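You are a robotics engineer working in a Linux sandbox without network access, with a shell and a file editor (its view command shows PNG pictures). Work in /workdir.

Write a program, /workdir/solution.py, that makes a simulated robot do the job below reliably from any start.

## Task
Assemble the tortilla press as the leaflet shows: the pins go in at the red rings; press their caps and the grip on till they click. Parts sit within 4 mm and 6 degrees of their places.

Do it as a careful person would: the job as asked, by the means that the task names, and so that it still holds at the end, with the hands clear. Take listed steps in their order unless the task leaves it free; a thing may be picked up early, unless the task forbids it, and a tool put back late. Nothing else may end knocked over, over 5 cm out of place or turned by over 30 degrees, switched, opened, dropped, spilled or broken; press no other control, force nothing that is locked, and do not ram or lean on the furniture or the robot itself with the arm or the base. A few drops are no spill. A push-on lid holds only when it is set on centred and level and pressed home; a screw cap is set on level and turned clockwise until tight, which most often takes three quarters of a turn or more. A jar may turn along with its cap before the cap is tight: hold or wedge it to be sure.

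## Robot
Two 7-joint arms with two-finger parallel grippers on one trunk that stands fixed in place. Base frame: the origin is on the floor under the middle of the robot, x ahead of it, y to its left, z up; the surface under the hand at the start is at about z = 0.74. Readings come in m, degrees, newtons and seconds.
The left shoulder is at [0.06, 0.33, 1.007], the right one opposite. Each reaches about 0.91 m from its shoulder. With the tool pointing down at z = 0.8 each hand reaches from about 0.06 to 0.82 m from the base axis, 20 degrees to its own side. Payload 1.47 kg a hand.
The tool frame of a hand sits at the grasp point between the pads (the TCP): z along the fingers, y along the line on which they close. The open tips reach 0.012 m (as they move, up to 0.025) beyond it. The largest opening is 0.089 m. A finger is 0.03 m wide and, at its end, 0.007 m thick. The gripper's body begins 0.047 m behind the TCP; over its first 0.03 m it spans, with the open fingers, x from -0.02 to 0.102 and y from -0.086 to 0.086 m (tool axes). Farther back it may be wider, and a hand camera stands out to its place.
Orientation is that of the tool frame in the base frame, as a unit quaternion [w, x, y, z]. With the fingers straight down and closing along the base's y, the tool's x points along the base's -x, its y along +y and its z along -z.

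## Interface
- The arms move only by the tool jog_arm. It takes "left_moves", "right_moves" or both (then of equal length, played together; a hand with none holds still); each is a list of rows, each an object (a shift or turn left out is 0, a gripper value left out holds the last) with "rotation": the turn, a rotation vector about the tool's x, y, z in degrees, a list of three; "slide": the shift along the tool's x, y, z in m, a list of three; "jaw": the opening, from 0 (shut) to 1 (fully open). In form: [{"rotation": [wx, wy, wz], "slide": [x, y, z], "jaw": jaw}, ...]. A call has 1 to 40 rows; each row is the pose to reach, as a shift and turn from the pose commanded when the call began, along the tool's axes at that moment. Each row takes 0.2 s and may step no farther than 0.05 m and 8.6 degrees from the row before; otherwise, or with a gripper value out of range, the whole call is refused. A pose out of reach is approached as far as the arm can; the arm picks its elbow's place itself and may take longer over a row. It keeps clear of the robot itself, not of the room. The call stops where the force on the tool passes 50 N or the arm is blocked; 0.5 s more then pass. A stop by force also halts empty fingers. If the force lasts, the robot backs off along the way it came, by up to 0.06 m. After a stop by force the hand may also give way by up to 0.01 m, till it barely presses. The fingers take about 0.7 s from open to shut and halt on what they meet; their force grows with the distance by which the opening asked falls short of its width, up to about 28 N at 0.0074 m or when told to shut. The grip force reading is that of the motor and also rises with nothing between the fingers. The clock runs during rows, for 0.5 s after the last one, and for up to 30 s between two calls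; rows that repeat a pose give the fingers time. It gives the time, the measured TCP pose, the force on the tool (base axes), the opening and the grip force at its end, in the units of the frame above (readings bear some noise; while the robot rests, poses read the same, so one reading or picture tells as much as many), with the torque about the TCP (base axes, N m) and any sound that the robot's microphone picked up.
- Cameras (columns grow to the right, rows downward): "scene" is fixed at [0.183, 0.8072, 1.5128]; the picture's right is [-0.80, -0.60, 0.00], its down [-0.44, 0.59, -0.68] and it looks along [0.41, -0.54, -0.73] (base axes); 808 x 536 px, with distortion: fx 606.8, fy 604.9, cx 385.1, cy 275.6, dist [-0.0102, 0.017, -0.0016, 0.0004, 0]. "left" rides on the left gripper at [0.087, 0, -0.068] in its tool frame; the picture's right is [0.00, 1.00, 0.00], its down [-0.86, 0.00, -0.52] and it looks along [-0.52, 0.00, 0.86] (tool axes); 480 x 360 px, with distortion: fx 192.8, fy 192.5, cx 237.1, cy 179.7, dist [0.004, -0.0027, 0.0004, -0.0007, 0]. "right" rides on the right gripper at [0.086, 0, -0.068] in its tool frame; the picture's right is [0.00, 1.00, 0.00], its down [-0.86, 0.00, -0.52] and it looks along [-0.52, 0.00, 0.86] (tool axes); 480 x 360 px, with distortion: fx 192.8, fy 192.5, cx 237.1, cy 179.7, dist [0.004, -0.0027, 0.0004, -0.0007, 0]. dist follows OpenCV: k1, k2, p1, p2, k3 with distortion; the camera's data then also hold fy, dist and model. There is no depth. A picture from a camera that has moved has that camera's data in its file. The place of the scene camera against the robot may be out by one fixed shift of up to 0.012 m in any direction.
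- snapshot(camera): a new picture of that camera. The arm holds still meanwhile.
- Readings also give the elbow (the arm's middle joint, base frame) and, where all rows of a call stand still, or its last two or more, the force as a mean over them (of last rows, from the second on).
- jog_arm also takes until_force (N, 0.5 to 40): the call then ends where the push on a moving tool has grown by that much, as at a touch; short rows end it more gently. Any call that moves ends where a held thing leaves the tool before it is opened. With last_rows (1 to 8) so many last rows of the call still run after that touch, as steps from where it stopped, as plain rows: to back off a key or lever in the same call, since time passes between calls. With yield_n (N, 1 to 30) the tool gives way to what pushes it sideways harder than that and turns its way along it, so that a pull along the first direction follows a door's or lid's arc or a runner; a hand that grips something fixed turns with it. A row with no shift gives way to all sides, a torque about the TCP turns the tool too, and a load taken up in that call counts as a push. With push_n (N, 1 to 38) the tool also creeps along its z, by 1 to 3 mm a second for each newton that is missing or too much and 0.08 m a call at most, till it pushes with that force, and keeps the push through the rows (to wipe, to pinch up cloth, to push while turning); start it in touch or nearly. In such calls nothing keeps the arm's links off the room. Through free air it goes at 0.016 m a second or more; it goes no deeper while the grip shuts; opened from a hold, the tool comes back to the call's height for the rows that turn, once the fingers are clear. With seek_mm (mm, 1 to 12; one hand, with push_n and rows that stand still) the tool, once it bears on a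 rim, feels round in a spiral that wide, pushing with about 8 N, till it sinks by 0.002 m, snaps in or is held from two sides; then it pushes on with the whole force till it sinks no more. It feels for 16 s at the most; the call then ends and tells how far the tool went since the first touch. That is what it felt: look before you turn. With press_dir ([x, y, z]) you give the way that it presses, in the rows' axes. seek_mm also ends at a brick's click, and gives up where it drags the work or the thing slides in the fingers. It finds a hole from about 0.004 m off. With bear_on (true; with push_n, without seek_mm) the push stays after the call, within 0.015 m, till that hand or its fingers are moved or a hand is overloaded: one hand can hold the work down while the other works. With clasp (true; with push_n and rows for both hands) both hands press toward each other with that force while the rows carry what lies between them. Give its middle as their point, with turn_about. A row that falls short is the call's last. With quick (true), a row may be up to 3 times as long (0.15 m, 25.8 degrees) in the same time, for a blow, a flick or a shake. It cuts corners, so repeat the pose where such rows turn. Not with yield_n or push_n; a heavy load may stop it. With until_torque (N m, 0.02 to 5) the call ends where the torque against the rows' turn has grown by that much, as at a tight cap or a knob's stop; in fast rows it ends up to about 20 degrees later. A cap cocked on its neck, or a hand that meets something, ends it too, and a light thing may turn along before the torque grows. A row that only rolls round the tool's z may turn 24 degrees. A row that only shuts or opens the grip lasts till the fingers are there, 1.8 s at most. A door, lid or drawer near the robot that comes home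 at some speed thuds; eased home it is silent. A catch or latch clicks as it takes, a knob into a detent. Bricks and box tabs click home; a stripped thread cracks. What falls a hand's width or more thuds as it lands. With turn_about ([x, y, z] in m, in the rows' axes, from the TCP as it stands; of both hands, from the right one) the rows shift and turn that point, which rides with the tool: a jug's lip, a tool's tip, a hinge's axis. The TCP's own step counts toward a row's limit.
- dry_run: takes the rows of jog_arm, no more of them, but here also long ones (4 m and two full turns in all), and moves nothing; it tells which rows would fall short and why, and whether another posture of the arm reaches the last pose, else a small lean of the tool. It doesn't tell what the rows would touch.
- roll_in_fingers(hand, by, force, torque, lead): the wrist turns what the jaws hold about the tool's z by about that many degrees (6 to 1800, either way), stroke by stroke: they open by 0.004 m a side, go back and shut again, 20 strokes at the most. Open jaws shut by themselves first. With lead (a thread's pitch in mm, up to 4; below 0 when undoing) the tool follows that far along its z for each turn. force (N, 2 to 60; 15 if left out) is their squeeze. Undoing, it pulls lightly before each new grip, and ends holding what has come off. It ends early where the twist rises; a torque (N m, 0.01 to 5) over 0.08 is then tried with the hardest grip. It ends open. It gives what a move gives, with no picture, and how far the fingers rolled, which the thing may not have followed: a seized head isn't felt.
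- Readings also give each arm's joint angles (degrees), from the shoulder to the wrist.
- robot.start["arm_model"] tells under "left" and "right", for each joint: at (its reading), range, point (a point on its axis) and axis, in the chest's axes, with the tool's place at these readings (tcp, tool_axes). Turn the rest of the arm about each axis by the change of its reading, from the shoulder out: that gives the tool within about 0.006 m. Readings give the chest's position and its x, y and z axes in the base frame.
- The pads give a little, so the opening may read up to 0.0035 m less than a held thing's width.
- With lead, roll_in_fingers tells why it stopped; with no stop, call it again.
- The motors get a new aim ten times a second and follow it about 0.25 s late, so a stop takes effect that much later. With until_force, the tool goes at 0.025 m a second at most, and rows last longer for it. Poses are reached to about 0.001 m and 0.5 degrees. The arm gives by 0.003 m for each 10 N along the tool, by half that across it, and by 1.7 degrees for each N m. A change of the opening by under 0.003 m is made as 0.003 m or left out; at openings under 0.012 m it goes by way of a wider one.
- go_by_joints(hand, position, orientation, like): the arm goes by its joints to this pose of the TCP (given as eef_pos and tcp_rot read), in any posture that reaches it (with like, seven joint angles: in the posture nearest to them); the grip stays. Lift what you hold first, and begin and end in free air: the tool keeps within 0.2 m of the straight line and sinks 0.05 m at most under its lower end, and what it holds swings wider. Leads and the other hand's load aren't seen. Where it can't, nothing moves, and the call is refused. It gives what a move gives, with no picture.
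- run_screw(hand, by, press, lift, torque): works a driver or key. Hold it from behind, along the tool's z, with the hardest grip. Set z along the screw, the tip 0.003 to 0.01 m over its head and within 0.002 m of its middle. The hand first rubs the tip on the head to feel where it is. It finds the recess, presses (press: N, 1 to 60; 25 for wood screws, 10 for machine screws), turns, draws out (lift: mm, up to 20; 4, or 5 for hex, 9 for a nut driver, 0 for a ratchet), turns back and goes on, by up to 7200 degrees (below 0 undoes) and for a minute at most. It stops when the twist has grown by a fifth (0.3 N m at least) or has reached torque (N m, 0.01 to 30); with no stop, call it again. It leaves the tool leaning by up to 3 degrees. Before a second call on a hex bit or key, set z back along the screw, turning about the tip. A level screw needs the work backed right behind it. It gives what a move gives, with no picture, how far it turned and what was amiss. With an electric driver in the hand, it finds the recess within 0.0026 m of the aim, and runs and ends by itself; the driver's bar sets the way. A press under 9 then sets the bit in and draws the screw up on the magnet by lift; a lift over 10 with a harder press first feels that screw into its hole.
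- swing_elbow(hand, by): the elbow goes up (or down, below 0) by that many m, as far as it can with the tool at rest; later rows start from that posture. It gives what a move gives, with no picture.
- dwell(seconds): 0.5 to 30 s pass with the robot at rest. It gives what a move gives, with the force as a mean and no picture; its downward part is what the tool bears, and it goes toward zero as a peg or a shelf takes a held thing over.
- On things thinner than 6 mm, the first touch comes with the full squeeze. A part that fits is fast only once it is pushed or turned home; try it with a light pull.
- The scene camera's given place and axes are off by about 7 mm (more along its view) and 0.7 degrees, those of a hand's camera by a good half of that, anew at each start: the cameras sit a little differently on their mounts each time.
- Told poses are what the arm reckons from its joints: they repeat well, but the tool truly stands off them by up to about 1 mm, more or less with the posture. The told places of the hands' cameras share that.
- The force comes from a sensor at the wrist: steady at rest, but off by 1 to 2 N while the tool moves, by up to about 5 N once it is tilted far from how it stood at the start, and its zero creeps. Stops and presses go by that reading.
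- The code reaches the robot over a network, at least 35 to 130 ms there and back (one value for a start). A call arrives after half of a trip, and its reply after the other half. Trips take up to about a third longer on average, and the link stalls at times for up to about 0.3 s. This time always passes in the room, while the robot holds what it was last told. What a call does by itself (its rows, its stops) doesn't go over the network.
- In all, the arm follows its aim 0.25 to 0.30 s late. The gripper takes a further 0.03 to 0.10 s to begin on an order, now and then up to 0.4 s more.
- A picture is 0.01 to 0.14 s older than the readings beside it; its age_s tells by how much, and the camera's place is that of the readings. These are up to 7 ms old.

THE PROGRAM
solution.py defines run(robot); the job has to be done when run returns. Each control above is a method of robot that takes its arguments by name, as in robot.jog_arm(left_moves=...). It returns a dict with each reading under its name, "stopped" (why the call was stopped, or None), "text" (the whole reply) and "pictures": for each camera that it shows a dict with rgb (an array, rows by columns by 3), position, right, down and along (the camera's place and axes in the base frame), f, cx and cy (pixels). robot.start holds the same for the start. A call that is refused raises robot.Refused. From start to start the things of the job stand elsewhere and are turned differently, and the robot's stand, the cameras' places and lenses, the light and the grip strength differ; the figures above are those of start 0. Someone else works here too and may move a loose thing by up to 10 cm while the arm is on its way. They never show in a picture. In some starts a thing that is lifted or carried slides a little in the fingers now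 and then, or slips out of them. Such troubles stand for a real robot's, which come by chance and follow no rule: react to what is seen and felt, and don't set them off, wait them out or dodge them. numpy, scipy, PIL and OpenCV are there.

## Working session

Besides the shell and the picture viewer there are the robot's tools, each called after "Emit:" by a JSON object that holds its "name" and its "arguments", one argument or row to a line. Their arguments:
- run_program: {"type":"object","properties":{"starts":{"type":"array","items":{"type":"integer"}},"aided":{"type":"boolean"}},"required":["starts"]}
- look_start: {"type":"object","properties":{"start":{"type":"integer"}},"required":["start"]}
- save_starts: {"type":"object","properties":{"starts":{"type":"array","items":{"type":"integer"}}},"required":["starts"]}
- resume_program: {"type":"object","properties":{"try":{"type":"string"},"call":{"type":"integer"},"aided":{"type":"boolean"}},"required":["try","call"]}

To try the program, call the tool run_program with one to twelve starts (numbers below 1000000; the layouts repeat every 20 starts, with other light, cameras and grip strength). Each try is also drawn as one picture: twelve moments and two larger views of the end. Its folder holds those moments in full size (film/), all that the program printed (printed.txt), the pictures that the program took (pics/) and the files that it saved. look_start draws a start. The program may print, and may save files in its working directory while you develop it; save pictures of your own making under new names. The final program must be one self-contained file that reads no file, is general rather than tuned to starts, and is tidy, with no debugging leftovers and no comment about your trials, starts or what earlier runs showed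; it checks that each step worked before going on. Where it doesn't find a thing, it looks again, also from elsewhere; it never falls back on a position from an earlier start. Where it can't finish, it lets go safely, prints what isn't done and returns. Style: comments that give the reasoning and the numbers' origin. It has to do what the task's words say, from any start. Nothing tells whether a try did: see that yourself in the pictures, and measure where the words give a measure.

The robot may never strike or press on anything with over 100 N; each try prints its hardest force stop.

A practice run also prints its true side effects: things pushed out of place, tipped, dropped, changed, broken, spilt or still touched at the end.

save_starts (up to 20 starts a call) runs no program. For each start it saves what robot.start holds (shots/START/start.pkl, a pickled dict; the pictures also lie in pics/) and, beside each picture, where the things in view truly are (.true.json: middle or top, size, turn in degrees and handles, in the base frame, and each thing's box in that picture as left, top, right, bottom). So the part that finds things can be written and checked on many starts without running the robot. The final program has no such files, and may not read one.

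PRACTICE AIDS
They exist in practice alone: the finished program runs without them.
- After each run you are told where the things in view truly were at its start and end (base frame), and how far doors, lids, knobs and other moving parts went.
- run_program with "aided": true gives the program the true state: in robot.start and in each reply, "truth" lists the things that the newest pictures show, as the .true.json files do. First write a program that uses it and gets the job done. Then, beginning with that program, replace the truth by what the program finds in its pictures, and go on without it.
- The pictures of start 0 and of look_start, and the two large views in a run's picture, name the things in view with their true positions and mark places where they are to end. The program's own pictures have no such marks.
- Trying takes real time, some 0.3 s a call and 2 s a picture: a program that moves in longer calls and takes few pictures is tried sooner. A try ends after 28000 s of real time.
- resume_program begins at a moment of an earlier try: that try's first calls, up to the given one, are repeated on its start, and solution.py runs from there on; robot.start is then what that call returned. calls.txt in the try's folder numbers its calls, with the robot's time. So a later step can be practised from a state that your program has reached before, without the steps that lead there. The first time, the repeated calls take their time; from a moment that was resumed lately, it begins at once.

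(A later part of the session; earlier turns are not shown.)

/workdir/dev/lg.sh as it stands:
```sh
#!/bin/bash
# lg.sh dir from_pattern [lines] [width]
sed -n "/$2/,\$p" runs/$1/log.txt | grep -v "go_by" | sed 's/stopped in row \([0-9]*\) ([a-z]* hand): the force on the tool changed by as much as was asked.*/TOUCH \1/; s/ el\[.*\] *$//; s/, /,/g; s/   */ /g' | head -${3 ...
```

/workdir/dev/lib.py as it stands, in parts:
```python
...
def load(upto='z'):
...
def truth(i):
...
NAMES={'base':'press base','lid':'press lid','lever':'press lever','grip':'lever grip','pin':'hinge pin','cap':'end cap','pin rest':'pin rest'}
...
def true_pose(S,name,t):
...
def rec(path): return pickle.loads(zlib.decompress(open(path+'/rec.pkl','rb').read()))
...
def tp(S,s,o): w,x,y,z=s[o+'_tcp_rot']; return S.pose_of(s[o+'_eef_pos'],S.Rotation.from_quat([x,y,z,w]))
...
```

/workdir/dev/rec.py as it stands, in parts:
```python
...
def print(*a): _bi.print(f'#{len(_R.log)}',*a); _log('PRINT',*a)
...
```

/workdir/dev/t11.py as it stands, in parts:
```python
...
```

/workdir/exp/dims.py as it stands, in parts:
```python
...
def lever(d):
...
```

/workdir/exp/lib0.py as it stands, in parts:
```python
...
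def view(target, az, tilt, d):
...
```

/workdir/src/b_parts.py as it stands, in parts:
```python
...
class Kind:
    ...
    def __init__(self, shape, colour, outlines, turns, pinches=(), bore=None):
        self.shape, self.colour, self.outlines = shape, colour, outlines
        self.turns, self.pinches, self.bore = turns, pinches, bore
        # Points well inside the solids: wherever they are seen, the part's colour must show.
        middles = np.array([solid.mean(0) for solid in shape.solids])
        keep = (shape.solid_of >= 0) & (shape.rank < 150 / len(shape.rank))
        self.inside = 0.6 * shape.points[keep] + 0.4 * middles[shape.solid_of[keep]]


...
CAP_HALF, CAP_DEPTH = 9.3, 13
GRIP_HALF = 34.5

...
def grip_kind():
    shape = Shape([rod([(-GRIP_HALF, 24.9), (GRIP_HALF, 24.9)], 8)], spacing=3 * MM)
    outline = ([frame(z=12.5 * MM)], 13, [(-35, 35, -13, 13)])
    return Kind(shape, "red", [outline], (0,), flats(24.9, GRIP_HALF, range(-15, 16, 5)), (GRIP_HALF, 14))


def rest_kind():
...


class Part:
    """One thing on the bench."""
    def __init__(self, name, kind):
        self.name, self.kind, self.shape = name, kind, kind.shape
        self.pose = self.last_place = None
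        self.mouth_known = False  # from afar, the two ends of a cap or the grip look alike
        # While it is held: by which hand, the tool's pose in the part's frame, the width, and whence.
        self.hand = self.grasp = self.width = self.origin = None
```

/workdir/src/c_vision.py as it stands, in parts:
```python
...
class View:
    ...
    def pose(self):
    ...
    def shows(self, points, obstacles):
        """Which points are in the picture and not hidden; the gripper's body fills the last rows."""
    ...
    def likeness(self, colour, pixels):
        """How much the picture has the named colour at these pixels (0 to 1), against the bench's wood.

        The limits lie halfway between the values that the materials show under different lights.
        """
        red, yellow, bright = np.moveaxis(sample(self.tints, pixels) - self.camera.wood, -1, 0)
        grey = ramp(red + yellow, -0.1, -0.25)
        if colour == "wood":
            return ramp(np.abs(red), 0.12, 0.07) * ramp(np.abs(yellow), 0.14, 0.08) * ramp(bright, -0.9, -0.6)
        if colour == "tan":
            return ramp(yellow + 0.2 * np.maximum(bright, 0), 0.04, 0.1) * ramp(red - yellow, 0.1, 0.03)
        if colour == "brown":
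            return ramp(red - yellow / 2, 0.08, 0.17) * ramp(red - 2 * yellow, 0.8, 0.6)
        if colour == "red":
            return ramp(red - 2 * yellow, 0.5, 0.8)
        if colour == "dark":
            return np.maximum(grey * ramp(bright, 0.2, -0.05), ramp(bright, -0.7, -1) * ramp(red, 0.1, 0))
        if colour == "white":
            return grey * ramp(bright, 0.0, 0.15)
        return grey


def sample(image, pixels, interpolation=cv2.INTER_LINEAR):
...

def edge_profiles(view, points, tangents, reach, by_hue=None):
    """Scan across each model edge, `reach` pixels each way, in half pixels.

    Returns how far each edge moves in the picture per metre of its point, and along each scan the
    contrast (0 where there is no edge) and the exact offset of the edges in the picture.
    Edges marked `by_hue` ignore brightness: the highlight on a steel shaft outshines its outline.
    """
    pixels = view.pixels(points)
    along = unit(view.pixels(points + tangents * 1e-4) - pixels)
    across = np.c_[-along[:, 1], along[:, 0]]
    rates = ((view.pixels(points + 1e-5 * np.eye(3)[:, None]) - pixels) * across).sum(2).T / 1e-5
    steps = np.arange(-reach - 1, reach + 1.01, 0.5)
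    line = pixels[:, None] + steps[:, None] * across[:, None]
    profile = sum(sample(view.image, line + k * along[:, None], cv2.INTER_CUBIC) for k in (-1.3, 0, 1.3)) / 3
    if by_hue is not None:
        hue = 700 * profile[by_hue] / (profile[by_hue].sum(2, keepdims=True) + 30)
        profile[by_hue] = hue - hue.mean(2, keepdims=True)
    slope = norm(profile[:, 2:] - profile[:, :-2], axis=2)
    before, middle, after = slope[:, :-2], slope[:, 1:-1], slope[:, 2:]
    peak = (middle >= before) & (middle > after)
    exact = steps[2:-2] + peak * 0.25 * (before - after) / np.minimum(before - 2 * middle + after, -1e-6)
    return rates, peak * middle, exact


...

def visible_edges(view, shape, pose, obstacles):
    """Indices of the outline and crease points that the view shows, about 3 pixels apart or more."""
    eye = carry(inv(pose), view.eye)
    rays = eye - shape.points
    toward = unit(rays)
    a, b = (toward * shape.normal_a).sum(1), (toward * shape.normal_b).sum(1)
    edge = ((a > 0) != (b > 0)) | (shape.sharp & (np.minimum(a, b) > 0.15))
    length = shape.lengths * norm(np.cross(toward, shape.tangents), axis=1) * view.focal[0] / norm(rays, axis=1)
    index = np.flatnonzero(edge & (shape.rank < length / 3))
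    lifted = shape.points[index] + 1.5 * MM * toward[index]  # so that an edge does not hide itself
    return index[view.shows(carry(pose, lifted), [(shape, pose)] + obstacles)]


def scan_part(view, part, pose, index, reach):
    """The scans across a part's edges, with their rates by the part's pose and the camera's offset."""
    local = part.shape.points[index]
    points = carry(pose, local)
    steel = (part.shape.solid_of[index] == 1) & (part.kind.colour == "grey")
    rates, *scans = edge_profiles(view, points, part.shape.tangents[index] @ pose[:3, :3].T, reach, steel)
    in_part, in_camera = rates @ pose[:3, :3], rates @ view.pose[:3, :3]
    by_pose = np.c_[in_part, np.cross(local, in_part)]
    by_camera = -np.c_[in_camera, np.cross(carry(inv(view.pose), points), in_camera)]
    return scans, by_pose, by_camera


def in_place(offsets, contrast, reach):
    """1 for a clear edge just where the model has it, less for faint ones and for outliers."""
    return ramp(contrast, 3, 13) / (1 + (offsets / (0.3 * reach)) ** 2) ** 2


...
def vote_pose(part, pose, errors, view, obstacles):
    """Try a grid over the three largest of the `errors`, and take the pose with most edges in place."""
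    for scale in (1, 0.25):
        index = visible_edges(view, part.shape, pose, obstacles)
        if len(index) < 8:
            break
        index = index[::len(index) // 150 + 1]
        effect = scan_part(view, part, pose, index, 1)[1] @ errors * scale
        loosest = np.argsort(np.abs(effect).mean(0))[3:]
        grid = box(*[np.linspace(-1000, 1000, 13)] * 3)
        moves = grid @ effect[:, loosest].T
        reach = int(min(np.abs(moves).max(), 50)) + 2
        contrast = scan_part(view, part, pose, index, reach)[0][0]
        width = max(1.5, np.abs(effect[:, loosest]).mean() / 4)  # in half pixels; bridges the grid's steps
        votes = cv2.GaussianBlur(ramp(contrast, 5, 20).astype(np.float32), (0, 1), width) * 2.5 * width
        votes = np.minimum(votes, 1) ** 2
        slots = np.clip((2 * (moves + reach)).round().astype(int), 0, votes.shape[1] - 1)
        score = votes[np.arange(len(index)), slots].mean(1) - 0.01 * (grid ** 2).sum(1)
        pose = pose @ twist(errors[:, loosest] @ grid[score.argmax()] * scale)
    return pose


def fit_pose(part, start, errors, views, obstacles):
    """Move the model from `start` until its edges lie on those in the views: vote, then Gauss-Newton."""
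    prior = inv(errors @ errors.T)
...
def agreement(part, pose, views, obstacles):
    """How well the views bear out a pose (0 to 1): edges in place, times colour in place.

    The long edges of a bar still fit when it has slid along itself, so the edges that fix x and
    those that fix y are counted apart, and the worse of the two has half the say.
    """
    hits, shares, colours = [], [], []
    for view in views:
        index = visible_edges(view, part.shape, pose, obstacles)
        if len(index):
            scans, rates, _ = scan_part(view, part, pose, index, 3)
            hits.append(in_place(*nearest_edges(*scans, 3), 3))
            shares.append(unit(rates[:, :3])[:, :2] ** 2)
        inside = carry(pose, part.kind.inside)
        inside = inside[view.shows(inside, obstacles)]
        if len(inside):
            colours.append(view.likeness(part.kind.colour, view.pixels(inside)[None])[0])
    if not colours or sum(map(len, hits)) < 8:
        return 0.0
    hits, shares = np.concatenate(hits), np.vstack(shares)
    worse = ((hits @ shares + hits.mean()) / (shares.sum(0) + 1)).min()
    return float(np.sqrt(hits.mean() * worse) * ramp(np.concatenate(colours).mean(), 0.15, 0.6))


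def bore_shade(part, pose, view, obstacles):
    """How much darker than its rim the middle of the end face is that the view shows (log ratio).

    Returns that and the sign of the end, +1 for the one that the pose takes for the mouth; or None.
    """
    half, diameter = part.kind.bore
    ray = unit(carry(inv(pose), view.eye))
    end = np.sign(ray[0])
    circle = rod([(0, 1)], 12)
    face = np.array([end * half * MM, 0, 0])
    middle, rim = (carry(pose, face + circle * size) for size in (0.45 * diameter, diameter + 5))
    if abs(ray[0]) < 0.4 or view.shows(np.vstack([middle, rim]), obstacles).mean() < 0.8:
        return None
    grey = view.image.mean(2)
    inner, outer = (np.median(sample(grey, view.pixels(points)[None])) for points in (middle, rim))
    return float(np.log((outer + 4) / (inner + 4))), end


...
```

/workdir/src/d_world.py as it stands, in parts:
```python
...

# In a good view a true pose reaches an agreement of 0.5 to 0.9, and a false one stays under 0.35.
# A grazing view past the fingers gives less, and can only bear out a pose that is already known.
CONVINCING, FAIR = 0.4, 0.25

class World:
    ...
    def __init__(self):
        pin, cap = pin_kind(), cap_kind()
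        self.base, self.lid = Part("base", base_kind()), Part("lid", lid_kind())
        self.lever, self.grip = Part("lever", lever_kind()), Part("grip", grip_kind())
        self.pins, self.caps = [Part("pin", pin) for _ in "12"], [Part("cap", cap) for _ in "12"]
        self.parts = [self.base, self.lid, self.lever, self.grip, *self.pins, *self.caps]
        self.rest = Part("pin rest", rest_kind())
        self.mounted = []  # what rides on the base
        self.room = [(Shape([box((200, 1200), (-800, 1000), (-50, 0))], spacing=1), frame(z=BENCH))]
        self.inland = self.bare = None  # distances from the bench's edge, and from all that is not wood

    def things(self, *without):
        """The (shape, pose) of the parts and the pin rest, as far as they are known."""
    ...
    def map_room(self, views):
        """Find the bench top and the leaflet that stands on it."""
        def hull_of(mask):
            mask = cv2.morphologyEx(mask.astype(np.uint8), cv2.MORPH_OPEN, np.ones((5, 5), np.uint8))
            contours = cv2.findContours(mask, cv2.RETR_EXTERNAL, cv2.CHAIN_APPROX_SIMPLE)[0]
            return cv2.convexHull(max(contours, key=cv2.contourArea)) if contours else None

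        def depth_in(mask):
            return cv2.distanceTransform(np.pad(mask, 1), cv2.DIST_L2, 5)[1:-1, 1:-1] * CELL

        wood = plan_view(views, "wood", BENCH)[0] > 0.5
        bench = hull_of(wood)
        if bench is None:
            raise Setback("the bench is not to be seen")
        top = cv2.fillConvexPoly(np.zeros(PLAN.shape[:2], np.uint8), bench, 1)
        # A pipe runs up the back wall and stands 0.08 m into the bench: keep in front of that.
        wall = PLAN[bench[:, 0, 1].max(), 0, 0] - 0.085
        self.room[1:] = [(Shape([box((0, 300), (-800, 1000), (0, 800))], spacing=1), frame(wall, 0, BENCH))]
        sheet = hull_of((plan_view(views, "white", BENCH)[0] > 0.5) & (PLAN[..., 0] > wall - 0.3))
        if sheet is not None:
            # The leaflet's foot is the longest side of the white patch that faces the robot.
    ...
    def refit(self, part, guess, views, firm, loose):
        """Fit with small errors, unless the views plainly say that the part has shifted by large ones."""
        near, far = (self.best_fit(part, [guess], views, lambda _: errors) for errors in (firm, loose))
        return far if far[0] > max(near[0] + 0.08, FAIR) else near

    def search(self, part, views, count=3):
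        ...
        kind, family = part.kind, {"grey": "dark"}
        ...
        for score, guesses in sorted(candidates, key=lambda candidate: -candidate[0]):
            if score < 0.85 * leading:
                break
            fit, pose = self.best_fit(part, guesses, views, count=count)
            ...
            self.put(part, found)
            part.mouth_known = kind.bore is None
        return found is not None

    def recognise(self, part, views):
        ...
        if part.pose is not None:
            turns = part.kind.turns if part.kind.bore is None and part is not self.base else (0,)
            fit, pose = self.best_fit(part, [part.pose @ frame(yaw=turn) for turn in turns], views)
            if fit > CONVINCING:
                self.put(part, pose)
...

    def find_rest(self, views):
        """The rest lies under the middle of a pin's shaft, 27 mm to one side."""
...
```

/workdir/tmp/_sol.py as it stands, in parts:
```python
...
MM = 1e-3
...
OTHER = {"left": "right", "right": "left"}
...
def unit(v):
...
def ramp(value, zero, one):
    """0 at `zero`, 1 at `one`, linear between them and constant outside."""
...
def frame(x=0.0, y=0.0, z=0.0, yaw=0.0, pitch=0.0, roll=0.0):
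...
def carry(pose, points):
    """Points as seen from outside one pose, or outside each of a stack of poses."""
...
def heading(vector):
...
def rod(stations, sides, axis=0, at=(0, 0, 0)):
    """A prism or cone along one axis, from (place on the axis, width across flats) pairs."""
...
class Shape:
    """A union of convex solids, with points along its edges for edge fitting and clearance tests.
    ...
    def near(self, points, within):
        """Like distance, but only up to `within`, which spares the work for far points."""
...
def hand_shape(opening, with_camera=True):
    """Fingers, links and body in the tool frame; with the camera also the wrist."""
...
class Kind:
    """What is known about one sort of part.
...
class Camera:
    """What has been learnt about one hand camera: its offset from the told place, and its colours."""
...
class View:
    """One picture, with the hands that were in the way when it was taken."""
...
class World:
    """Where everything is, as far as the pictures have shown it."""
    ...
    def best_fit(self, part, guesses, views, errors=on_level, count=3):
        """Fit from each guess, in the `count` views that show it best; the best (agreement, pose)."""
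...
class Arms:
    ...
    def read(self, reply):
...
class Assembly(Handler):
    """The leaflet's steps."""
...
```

View /workdir/tmp/a.png

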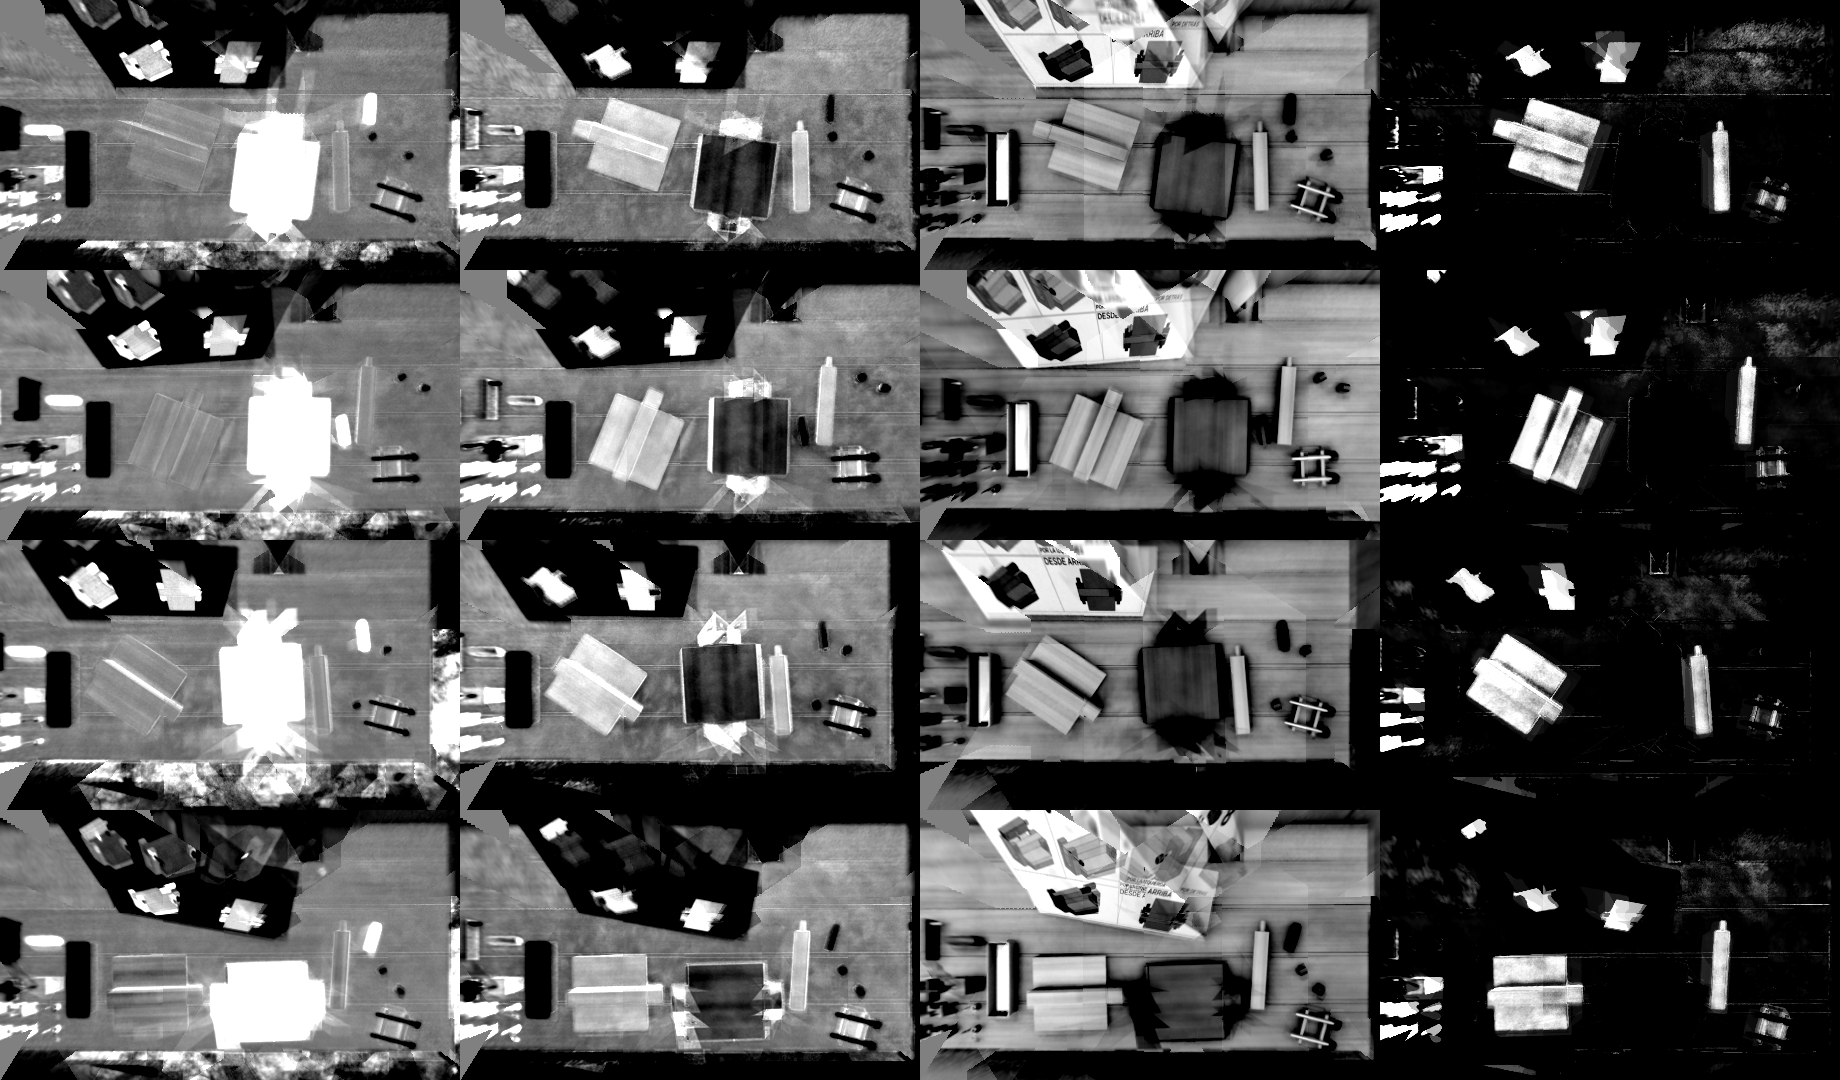

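```bash
cd /workdir && git init -q 2>/dev/null; printf 'runs\nshots\ntmp\npics\nstart0\nexp\n__pycache__\n' > .gitignore; git add -A >/dev/null 2>&1; git -c user.name=a -c user.email=a@b commit -qm "run 010" ; python - <<'EOF'
import re
p='src/c_vision.py'; s=open(p).read()
s=s.replace('''        if colour == "white":
            return grey * ramp(bright, 0.0, 0.15)
''','''        if colour == "white":
            return grey * ramp(bright, 0.0, 0.15)
        if colour == "steel":
            return grey * ramp(bright, -1.3, -0.9)
''')
s=s.replace('''def edge_profiles(view, points, tangents, reach, by_hue=None):
    """Scan across each model edge, `reach` pixels each way, in half pixels.

    Returns how far each edge moves in the picture per metre of its point, and along each scan the
    contrast (0 where there is no edge) and the exact offset of the edges in the picture.
    Edges marked `by_hue` ignore brightness: the highlight on a steel shaft outshines its outline.
    """
    pixels = view.pixels(points)
    along = unit(view.pixels(points + tangents * 1e-4) - pixels)
    across = np.c_[-along[:, 1], along[:, 0]]
    rates = ((view.pixels(points + 1e-5 * np.eye(3)[:, None]) - pixels) * across).sum(2).T / 1e-5
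    steps = np.arange(-reach - 1, reach + 1.01, 0.5)
    line = pixels[:, None] + steps[:, None] * across[:, None]
    profile = sum(sample(view.image, line + k * along[:, None], cv2.INTER_CUBIC) for k in (-1.3, 0, 1.3)) / 3
''','''def scan_lines(view, points, tangents, reach):
    """Lines across model edges, `reach` pixels each way in half pixels.

    Also returns the edges' directions, and how far each moves along its line per metre of its point.
    """
    pixels = view.pixels(points)
    along = unit(view.pixels(points + tangents * 1e-4) - pixels)
    across = np.c_[-along[:, 1], along[:, 0]]
    rates = ((view.pixels(points + 1e-5 * np.eye(3)[:, None]) - pixels) * across).sum(2).T / 1e-5
    return pixels[:, None] + np.arange(-reach, reach + 0.01, 0.5)[:, None] * across[:, None], along, rates


def edge_profiles(view, points, tangents, reach, by_hue=None):
    """The rates of some edges, and along each scan the contrast (0 if no edge) and the exact offset.

    Edges marked `by_hue` ignore brightness: the highlight on a steel shaft outshines its outline.
    """
    line, along, rates = scan_lines(view, points, tangents, reach + 1)
    profile = sum(sample(view.image, line + k * along[:, None], cv2.INTER_CUBIC) for k in (-1.3, 0, 1.3)) / 3
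''')
s=s.replace("exact = steps[2:-2] + peak * 0.25 * (before - after) / np.minimum(before - 2 * middle + after, -1e-6)\n    return rates, peak * middle, exact",
"between_steps = 0.25 * (before - after) / np.minimum(before - 2 * middle + after, -1e-6)\n    return rates, peak * middle, np.arange(-reach, reach + 0.01, 0.5) + peak * between_steps")
s=s.replace('''def visible_edges(view, shape, pose, obstacles):
    """Indices of the outline and crease points that the view shows, about 3 pixels apart or more."""
    eye = carry(inv(pose), view.eye)
    rays = eye - shape.points
    toward = unit(rays)
    a, b = (toward * shape.normal_a).sum(1), (toward * shape.normal_b).sum(1)
    edge = ((a > 0) != (b > 0)) | (shape.sharp & (np.minimum(a, b) > 0.15))
''','''def visible_edges(view, shape, pose, obstacles, creases=True):
    """Indices of the outline and crease points that the view shows, about 3 pixels apart or more."""
    rays = carry(inv(pose), view.eye) - shape.points
    toward = unit(rays)
    a, b = (toward * shape.normal_a).sum(1), (toward * shape.normal_b).sum(1)
    edge = ((a > 0) != (b > 0)) | (creases & shape.sharp & (np.minimum(a, b) > 0.15))
''')
s=s.replace('''    steel = (part.shape.solid_of[index] == 1) & (part.kind.colour == "grey")
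    rates, *scans = edge_profiles(view, points, part.shape.tangents[index] @ pose[:3, :3].T, reach, steel)
''','''    tangents = part.shape.tangents[index] @ pose[:3, :3].T
    rates, *scans = edge_profiles(view, points, tangents, reach, part.kind.steel[index])
''')
s=s.replace('''def in_place(offsets''','''def colour_steps(view, part, pose, index, reach):
    """Along each scan, how much more of the part's colour lies just inside than just outside."""
    shape, turn = part.shape, pose[:3, :3].T
    line, _, rates = scan_lines(view, carry(pose, shape.points[index]), shape.tangents[index] @ turn, reach + 2)
    colour = np.where(part.kind.steel[index, None], *(view.likeness(c, line) for c in ("steel", part.kind.colour)))
    colour = cv2.blur(colour.astype(np.float32), (5, 1))
    outward = np.sign((rates * ((shape.normal_a + shape.normal_b)[index] @ turn)).sum(1))
    return (colour[:, :-8] - colour[:, 8:]) * outward[:, None]


def in_place(offsets''')
s=s.replace('''        votes = np.minimum(votes, 1) ** 2
        slots = np.clip((2 * (moves + reach)).round().astype(int), 0, votes.shape[1] - 1)
        score = votes[np.arange(len(index)), slots].mean(1) - 0.01 * (grid ** 2).sum(1)
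''','''        votes = np.minimum(votes, 1) ** 2
        rim = np.isin(index, visible_edges(view, part.shape, pose, obstacles, creases=False))
        votes += rim[:, None] * colour_steps(view, part, pose, index, reach)
        slots = np.clip((2 * (moves + reach)).round().astype(int), 0, votes.shape[1] - 1)
        # By their leverage, the few points on a bar's ends get as much say as the many on its sides.
        effect = effect[:, loosest]
        say = (effect @ inv(effect.T @ effect + 0.25 * np.eye(3)) * effect).sum(1) / 3
        score = votes[np.arange(len(index)), slots] @ say - 0.01 * (grid ** 2).sum(1)
''')
s=s.replace('''        index = visible_edges(view, part.shape, pose, obstacles)
        if len(index):
            scans, rates, _ = scan_part(view, part, pose, index, 3)''','''        index = visible_edges(view, part.shape, pose, obstacles, creases=False)  # in shade, creases vanish
        if len(index):
            scans, rates, _ = scan_part(view, part, pose, index, 3)''')
s=s.replace('''            colours.append(view.likeness(part.kind.colour, view.pixels(inside)[None])[0])
''','''            pixels = view.pixels(inside)[None]
            # In some lights the tan parts can hardly be told from the bench.
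            woody = 0.45 * view.likeness("wood", pixels) * (part.kind.colour == "tan")
            colours.append(np.maximum(view.likeness(part.kind.colour, pixels), woody)[0])
''')
open(p,'w').write(s)
p='src/b_parts.py'; s=open(p).read()
s=s.replace('''        # Points well inside''','''        self.steel = (shape.solid_of == 1) & (colour == "grey")  # the edge points of a pin's shaft
        # Points well inside''')
open(p,'w').write(s)
p='src/d_world.py'; s=open(p).read()
s=s.replace('''        def hull_of(mask):
            mask = cv2.morphologyEx(mask.astype(np.uint8), cv2.MORPH_OPEN, np.ones((5, 5), np.uint8))
            contours = cv2.findContours(mask, cv2.RETR_EXTERNAL, cv2.CHAIN_APPROX_SIMPLE)[0]
            return cv2.convexHull(max(contours, key=cv2.contourArea)) if contours else None
''','''        def hull_of(mask, share=1.0):
            """The hull of the largest patch, and of those with at least that share of its area."""
            mask = cv2.morphologyEx(mask.astype(np.uint8), cv2.MORPH_OPEN, np.ones((5, 5), np.uint8))
            patches = cv2.findContours(mask, cv2.RETR_EXTERNAL, cv2.CHAIN_APPROX_SIMPLE)[0]
            large = [p for p in patches if cv2.contourArea(p) >= share * max(map(cv2.contourArea, patches))]
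            return cv2.convexHull(np.vstack(large)) if large else None
''').replace("bench = hull_of(wood)\n","bench = hull_of(wood, 0.15)  # the base may cut the bare wood in two\n")
open(p,'w').write(s)
EOF
time python dev/t11.py 005_start3[2579] 010
```

```text
005_start32 13s 60 73 62 55 58 55 72 70 room3 
005_start35 14s 53 60 72 79 61 62 80 69 room3 
005_start37 14s 62 64 73 53 62 57 70 82 room3 
005_start39 14s 55 69 70 67 53 51 75 72 room3 
010_start20 13s 59 57 69 72 60 57 80 86 room3 ever:0.4/180!!
010_start21 14s 66 83 61 68 55 51 77 68 room3 
010_start22 13s 59 64 73 75 51 48 86 74 room3 
010_start23 14s 66 72 82 63 56 53 67 79 room3 
010_start25 13s 49 68 76 0 57 58 68 71 room3 grip:MISSING
010_start26 14s 68 59 77 65 61 63 77 79 room3 
010_start28 13s 65 62 62 72 65 53 82 68 room3 
010_start30 13s 54 58 61 75 55 46 75 77 room3 bash: git: command not found

real	1m24.171s
user	2m37.294s
sys	0m1.281s
```

```bash
cd /workdir && mkdir -p bak && cp -r src bak/src_011 && cat >> dev/lib.py <<'EOF'
def cached(S,run):
    """(job with the cached survey result, views)"""
    s,shots=pickle.load(open(f'/workdir/tmp/sv_{run}.pkl','rb')); res=pickle.load(open(f'/workdir/tmp/svres_{run}.pkl','rb'))
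    class R: start=s
    job=S.Assembly(R); w=job.world
    for h in S.SIDE: job.cameras[h].offset,job.cameras[h].wood=res['cams'][h]
    for p,T in zip(w.parts+[w.rest],res['poses']): p.pose=T
    return job,[S.View(p,job.cameras[c],.089,(S.hand_shape(.089),T)) for c,p,T in shots]
def true_way(S,p,i):
    T=min((true_pose(S,p.name,t) for t in truth(i) if t['name']==NAMES[p.name]),key=lambda T:np.linalg.norm(T[:3,3]-p.pose[:3,3]))
    return p.pose@S.frame(yaw=90*round(S.heading((np.linalg.inv(p.pose)@T)[:,0])/90))
RUNS=lambda:sorted(os.path.basename(f)[6:-4] for f in glob.glob('/workdir/tmp/svres_*.pkl'))
EOF
cat > dev/t13.py <<'EOF'
import sys; sys.path.insert(0,'dev')
from lib import *
S=load('h'); globals().update({k:v for k,v in vars(S).items() if not k.startswith('__')})
data=[]
for run in RUNS():
    job,views=cached(S,run); w=job.world
    if w.grip.pose is None: continue
    T=true_way(S,w.grip,int(run.split('start')[1])); data.append((w,T,views))
for half,wd,cl,ew in [(34.5,24.9,.1,24.8),(34.5,24.9,3,19),(35,24.9,4,17),(35,24.9,4,19),(35,24.9,6,19),(35,24.4,4,17),(35,24,4,17),(35,24,6,16),(35,24,3,18)]:
    k=Kind(Shape([rod([(-half,ew),(cl-half,wd),(half,wd)],8)],spacing=3*MM),'red',[],(0,)); r=[]
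    for w,T,views in data:
        w.grip.kind,w.grip.shape=k,k.shape
        r.append([w.best_fit(w.grip,[T@frame(yaw=y)],views,count=2)[0] for y in (0,180)])
    r=np.array(r); print(half,wd,cl,ew,r.mean(0).round(3),((r[:,0]-r[:,1])*100).round().astype(int))
EOF
python dev/t13.py
```

```text
34.5 24.9 0.1 24.8 [0.682 0.705] [-6 -3 -9 -2  2 -3  1 -4 -2 -1  1]
34.5 24.9 3 19 [0.717 0.628] [ 3 16 -2 16  7 22 12  2 -1 21  3]
35 24.9 4 17 [0.756 0.58 ] [ 8 17 17 33 18 20 22 10 30 12  6]
35 24.9 4 19 [0.76  0.602] [21 19 10 12 16 13 18  4 35 20  6]
35 24.9 6 19 [0.782 0.638] [17 16 15 11 17 18 13 11 21  9 11]
35 24.4 4 17 [0.782 0.584] [10 21 16 45 12 23 25 15 29 15  5]
35 24 4 17 [0.739 0.565] [ 9 14 12 49  8 20 20 13 28 17  2]
35 24 6 16 [0.76 0.56] [22 14 31 29 10 24 26 15 21 20  8]
35 24 3 18 [0.728 0.606] [10 10  4 29  6 16 17  7 19 14  1]
```

```bash
cd /workdir && sed -i 's/^for half,wd,cl,ew in .*/for half,wd,cl,ew in [(35,24.4,5,17),(35,24.4,6,18),(35,24.6,5,18),(35,24.6,7,18),(34.7,24.6,5,18),(35.3,24.6,5,18),(35,24.6,6,16),(35,24.6,8,19)]:/' dev/t13.py && python dev/t13.py
```

```text
35 24.4 5 17 [0.809 0.639] [13 19 18 24 14 23 20 17 17 11 11]
35 24.4 6 18 [0.824 0.635] [22 19 21 23 15 22 23 16 19 14 14]
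35 24.6 5 18 [0.81  0.599] [23 18 29 23 18 22 19 11 44 13 11]
35 24.6 7 18 [0.827 0.632] [18 19 23 24 18 22 23 13 31 13 12]
34.7 24.6 5 18 [0.813 0.63 ] [15 19 16 19 12 27 20  8 27 25 12]
35.3 24.6 5 18 [0.757 0.593] [16 19 16 12 18 17 17  8 41  2 14]
35 24.6 6 16 [0.812 0.573] [17 25 25 30 19 23 31 15 48 17 13]
35 24.6 8 19 [0.816 0.649] [17 17 20 21 17 17 22 13 14 14 11]
```

```bash
cd /workdir && dev/lg.sh 010_start28 "^STEP grip" 200 150 | awk '/PRESS/{p=1} p' | grep -v dry | head -32; echo; grep -n "short 15.5" -B6 -A12 runs/010_start20/log.txt | grep -v "fit base\|snap" | sed 's/stopped in row.*/TOUCH/' | cut -c1-130
```

```text
 PRESS [42.0,2.4,2.0]
 # 307 snap right
 fit grip 0.44 [0.1,0.2,0.7] [-0.0,0.7,0.0]
 fit grip 0.48 [0.2,0.2,0.7] [-0.0,2.2,0.0]
 line_up [-0.2,0.2,-0.1]
 # 308 t720 jog 4.0 R [527.6,2.8,851.2] 93/1 w24.9 F[-0.19,-0.77,0.09] 
 short 35.3
 BACK_UP [35.3,0.7,0.2]
 # 310 t726 jog L [510.8,312.0,890.3] -87/15 w0.0 F[0.86,0.78,0.24]
 # 311 t729 jog 10.0 L [509.9,311.0,845.0] -87/15 w0.0 F[0.94,0.73,0.26] 
 # 312 t731 jog 4.0 L [511.7,287.2,845.3] -87/15 w0.0 F[1.15,0.91,0.36] 
 # 313 t735 jog 4.0 R [526.7,37.3,850.3] 93/1 w24.9 F[0.18,-3.3,0.01] 
 short 0.8
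 # 314 t736 jog L [512.3,288.5,845.3] -87/15 w0.0 F[0.64,4.39,0.3] R [527.5,38.1,850.3] 93/1 w24.9 F[0.29,-5.25,0.3] 
 # 315 t738 jog L [512.4,288.6,845.4] -87/15 w0.0 F[0.76,5.76,0.19] R [528.1,38.5,850.2] 93/1 w24.9 F[-0.57,-9.12,1.61] 
 # 316 t739 jog L [512.5,288.3,845.5] -87/15 w0.0 F[-1.19,11.36,0.75] R [528.4,38.7,850.3] 93/2 w24.9 F[-0.68,-13.3,2.99] 
 # 317 t740 jog L [512.2,288.0,845.6] -86/14 w0.0 F[-2.5,15.45,1.1] R [529.5,40.2,849.9] 93/2 w24.9 F[-0.87,-15.83,3.56] heard: snap
 # 318 t742 jog L [512.9,289.1,845.5] -87/15 w0.0 F[0.65,1.04,0.42] R [529.0,40.1,849.8] 93/1 w24.9 F[0.74,-2.53,0.57] 
 # 319 t744 jog R [529.4,40.6,850.2] 93/1 w30.5 F[-0.14,-0.96,0.24]
 # 320 t746 jog 10.0 R [529.3,40.8,894.9] 93/1 w30.5 F[-0.16,-0.46,0.19] 
 # 321 t748 jog 10.0 L [511.3,309.2,844.4] -87/15 w0.0 F[0.92,0.63,0.25] 
 EXAMINE [-1.7,3.2,0.6]
 # 322 t752 jog 10.0 L [511.0,309.4,902.5] -87/15 w0.0 F[0.74,0.55,0.28] 
 # 324 t758 jog L [399.7,519.1,999.9] 130/0 w0.0 F[0.78,0.48,0.24]
 # 326 t761 jog 10.0 R [529.6,40.8,900.1] 93/1 w30.5 F[-0.43,-0.81,0.37] 
 # 328 t764 jog R [501.0,86.8,930.1] 120/0 w88.8 F[-0.36,-0.66,0.09]
 # 329 snap right
 fit base 0.63 [-0.7,0.0,-0.4] [0.1,-0.0,-0.1]
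 fit base 0.62 [-0.7,0.1,-0.2] [0.0,0.0,-0.1]
 fit lid 0.51 [-1.2,-2.1,-0.4] [0.3,0.1,0.1]
 fit lid 0.49 [-2.1,-0.3,0.4] [-0.8,-0.5,-0.7]
 fit lever 0.74 [-2.5,-1.1,-0.2] [-0.2,0.0,1.3]

295-    short 29.1
299-    sight [29.2, 2.1, 0.4]
300-  # 175 t385 jog 6.0  L [749.9, 140.9, 815.1] 101/35 w21.3 F[-5.2, 0.9, 1.1] TOUCH
301:    short 15.5
305-    sight [15.5, 2.0, 0.1]
306-  # 177 t386 jog 10.0  L [750.3, 139.7, 815.1] 101/35 w21.3 F[-7.48, 4.97, 2.08] 
307-  # 178 t388 jog 6.0  L [748.4, 142.3, 815.4] 101/36 w21.3 F[-2.1, 1.2, 1.6] TOUCH
308-    short 14.0
312-    sight [14.1, 2.9, 0.5]
313-  # 180 t389 jog 10.0  L [749.4, 138.4, 815.3] 101/36 w21.3 F[-2.54, 2.8, 3.2] 
```

```bash
cd /workdir && python - <<'EOF'
def edit(p,*pairs):
    s=open(p).read()
    for a,b in pairs:
        assert s.count(a)==1,(p,s.count(a),a)
        s=s.replace(a,b)
    open(p,'w').write(s)
edit('src/b_parts.py',
('GRIP_HALF = 34.5','GRIP_HALF = 34.9'),
('''    shape = Shape([rod([(-GRIP_HALF, 24.9), (GRIP_HALF, 24.9)], 8)], spacing=3 * MM)''',
 '''    shape = Shape([rod([(-GRIP_HALF, 17), (6 - GRIP_HALF, 24.6), (GRIP_HALF, 24.6)], 8)], spacing=3 * MM)'''),
("        self.mouth_known = False  # from afar, the two ends of a cap or the grip look alike",
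 "        self.front_known = False  # from afar, the two ends of a cap, the grip or the lever look alike"),
)
edit('src/c_vision.py',
('''    """How much darker than its rim the middle of the end face is that the view shows (log ratio).

    Returns that and the sign of the end, +1 for the one that the pose takes for the mouth; or None.
    """
    half, diameter = part.kind.bore
    ray = unit(carry(inv(pose), view.eye))
    end = np.sign(ray[0])
    circle = rod([(0, 1)], 12)
    face = np.array([end * half * MM, 0, 0])
    middle, rim = (carry(pose, face + circle * size) for size in (0.45 * diameter, diameter + 5))
    if abs(ray[0]) < 0.4 or view.shows(np.vstack([middle, rim]), obstacles).mean() < 0.8:
        return None
    grey = view.image.mean(2)
    inner, outer = (np.median(sample(grey, view.pixels(points)[None])) for points in (middle, rim))
    return float(np.log((outer + 4) / (inner + 4))), end
''','''    """How much darker than its rim the middle of the front face is (log ratio), or None if it is hidden."""
    half, diameter = part.kind.bore
    middle, rim = (carry(pose, rod([(half, size)], 12)) for size in (0.45 * diameter, diameter + 4))
    if unit(carry(inv(pose), view.eye))[0] < 0.35 or view.shows(np.vstack([middle, rim]), obstacles).mean() < 0.8:
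        return None
    grey = view.image.mean(2)
    inner, outer = (np.median(sample(grey, view.pixels(points)[None])) for points in (middle, rim))
    return float(np.log((outer + 4) / (inner + 4)))
'''))
edit('src/d_world.py',
('''        self.rest = Part("pin rest", rest_kind())
''','''        self.rest = Part("pin rest", rest_kind())
        self.peg = Part("peg", Kind(Shape(self.lever.shape.solids[1:], spacing=2 * MM), "tan", [], (0,)))
'''),
('''        near, far = (self.best_fit(part, [guess], views, lambda _: errors) for errors in (firm, loose))
        return far if far[0] > max(near[0] + 0.08, FAIR) else near
''','''        near = self.best_fit(part, [guess], views, lambda _: firm)
        far = self.best_fit(part, [guess], views, lambda _: loose) if near[0] < SURE else near
        return far if far[0] > max(near[0] + 0.08, FAIR) else near
'''),
('''# In a good view a true pose reaches an agreement of 0.5 to 0.9, and a false one stays under 0.35.''',
 '''# In a good view a true pose reaches an agreement of 0.5 to 0.9, and a false one seldom passes 0.35.'''),
('CONVINCING, FAIR = 0.4, 0.25','SURE, CONVINCING, FAIR = 0.55, 0.4, 0.25'),
('''            if score < 0.85 * leading:
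''','''            if score < leading * (0.85 if best > SURE else 0.6):
'''),
("            part.mouth_known = kind.bore is None\n","            part.front_known = kind.bore is None and part is not self.lever\n"),
('''            turns = part.kind.turns if part.kind.bore is None and part is not self.base else (0,)
            fit, pose = self.best_fit(part, [part.pose @ frame(yaw=turn) for turn in turns], views)
''','''            fit, pose = self.best_fit(part, [part.pose], views)
'''),
('''    def find_rest(self''','''    def front_signs(self, part, guess, view):
        """Fit a part; returns the agreement, the pose, and the signs for (+) or against that way round.

        The lever is told by its peg. A cap or the grip has a chamfer at its rear, and a shade at its
        front: 0.9 or more in a cap's bore, about 0.4 in the grip's, and under 0.25 on a closed end.
        """
        (fit, pose), (turned_fit, turned) = (self.best_fit(part, [guess @ frame(yaw=turn)], [view]) for turn in (0, 180))
        others = self.things(part)
        if max(fit, turned_fit) < CONVINCING or pose is None or turned is None:
            return 0.0, guess, 0.0
        if part is self.lever:
            signs = agreement(self.peg, pose, [view], others) - agreement(self.peg, turned, [view], others)
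        else:
            shade = bore_shade(part, pose, view, others)
            signs = fit - turned_fit + (0 if shade is None else shade / 2 - 0.15)
        return max(fit, turned_fit), pose, signs

    def find_rest(self'''),
)
EOF
cat > dev/t14.py <<'EOF'
import sys; sys.path.insert(0,'dev')
from lib import *
S=load('h'); globals().update({k:v for k,v in vars(S).items() if not k.startswith('__')})
out={}
for run in RUNS():
    job,views=cached(S,run); w=job.world
    for p in (w.lever,w.grip,*w.caps):
        if p.pose is None: continue
        T=true_way(S,p,int(run.split('start')[1]))
        for v in views:
            if norm(v.eye-T[:3,3])>.3 or v.shows(carry(T,p.shape.corners),w.things(p)).mean()<.9: continue
            for y in (0,180):
                G=T@frame(yaw=y)
                if p is not w.lever and unit(carry(inv(G),v.eye))[0]<.4: continue
                f,P,sg=w.front_signs(p,G,v); out.setdefault((p.name,y),[]).append(round(sg*100))
for k,v in out.items(): print(k,sorted(v))
EOF
python dev/t14.py
```

```text
('lever', 0) [20, 21, 26, 27, 31, 31, 35, 37, 38, 39, 42, 43, 44, 44, 48, 67]
('lever', 180) [-67, -48, -44, -44, -43, -42, -39, -38, -37, -35, -31, -31, -27, -26, -21, -20]
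('grip', 0) [13]
('cap', 180) [-15, 2]
```

```bash
cd /workdir && cat >> dev/lib.py <<'EOF'
def shots_after(run,tag):
    """Call numbers of the snapshots that follow a log line starting with tag, up to the next capital tag."""
    out=[]; on=False
    for l in open(f'/workdir/runs/{run}/log.txt'):
        if l.strip().startswith(tag): on=True
        elif l.strip()[:3].isupper() and l.strip()[0].isalpha(): on=False
        elif on and ' snap ' in l: out.append(int(l.split()[1]))
    return out
def view_in(S,run,n,_c={}):
    if _c.get('run')!=run: _c.update(run=run,log=rec('/workdir/runs/'+run)[1],st=pickle.load(open(f'/workdir/runs/{run}/state0.pkl','rb')),fits=pickle.load(open(f'/workdir/runs/{run}/fits.pkl','rb')))
    log=_c['log']; c=log[n-1][1]['camera']; cam=S.Camera(); cam.offset,cam.wood=_c['st']['cams'][c]
    last=[x[2] for x in log[:n] if x[0] in('jog_arm','go_by_joints','swing_elbow') and not isinstance(x[2],str)][-1]; o=S.OTHER[c]
    return S.View(log[n-1][2]['pictures'][c],cam,last[c+'_width'],(S.hand_shape(last[o+'_width']),tp(S,last,o))),[f for f in _c['fits'] if f[0]==n]
EOF
cat > dev/t15.py <<'EOF'
import sys; sys.path.insert(0,'dev')
from lib import *
S=load('h'); globals().update({k:v for k,v in vars(S).items() if not k.startswith('__')})
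out={}
for run in sorted({os.path.basename(os.path.dirname(f)) for a in sys.argv[1:] for f in glob.glob(f'runs/{a}*/state0.pkl')}):
    for n in shots_after(run,'FIND_'):
        v,fits=view_in(S,run,n); w=World()
        if not fits or fits[0][3] not in('cap','grip'): continue
        p=w.grip if fits[0][3]=='grip' else w.caps[0]; G=fits[0][6]; p.pose=G
        T=true_way(S,p,int(run.split('start')[1])); y=abs(round(heading((inv(G)@T)[:,0])))
        f,P,sg=w.front_signs(p,G,v); sh=bore_shade(p,P,v,[])
        out.setdefault((p.name,y),[]).append(f'{run[-2:]}#{n}:{f*100:.0f}/{sg*100:.0f}/{-99 if sh is None else sh*100:.0f}')
for k,v in out.items(): print(k,' '.join(v))
EOF
python dev/t15.py 009 010
```

```text
('cap', 180) 21#112:92/-10/6 23#106:90/-20/2 23#242:77/-15/-1 20#236:90/-17/1 20#351:77/-13/5 21#113:85/-11/3 23#110:88/-19/-3 26#136:91/-11/2 26#366:88/-13/1 28#103:90/-15/-1 28#237:87/-15/-0 30#141:79/-11/4
('cap', 0) 21#118:81/60/143 23#111:81/22/60 23#247:85/59/130 20#242:94/41/107 20#360:95/45/116 21#119:78/68/145 23#115:84/34/88 26#141:61/60/145 26#372:76/55/133 28#109:94/39/106 28#243:91/49/127 30#147:62/38/102
('grip', 180) 20#407:77/-66/-25 20#408:74/-64/-21 20#409:75/-61/-20 26#425:67/-40/-5
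('cap', 90) 21#172:0/0/2 21#173:0/0/3 21#174:0/0/4
('grip', 0) 26#430:78/87/83 28#292:78/32/41
('grip', 90) 26#436:0/0/0 26#441:0/0/-4 26#442:0/0/-5 26#443:0/0/-4 26#444:0/0/-5
```

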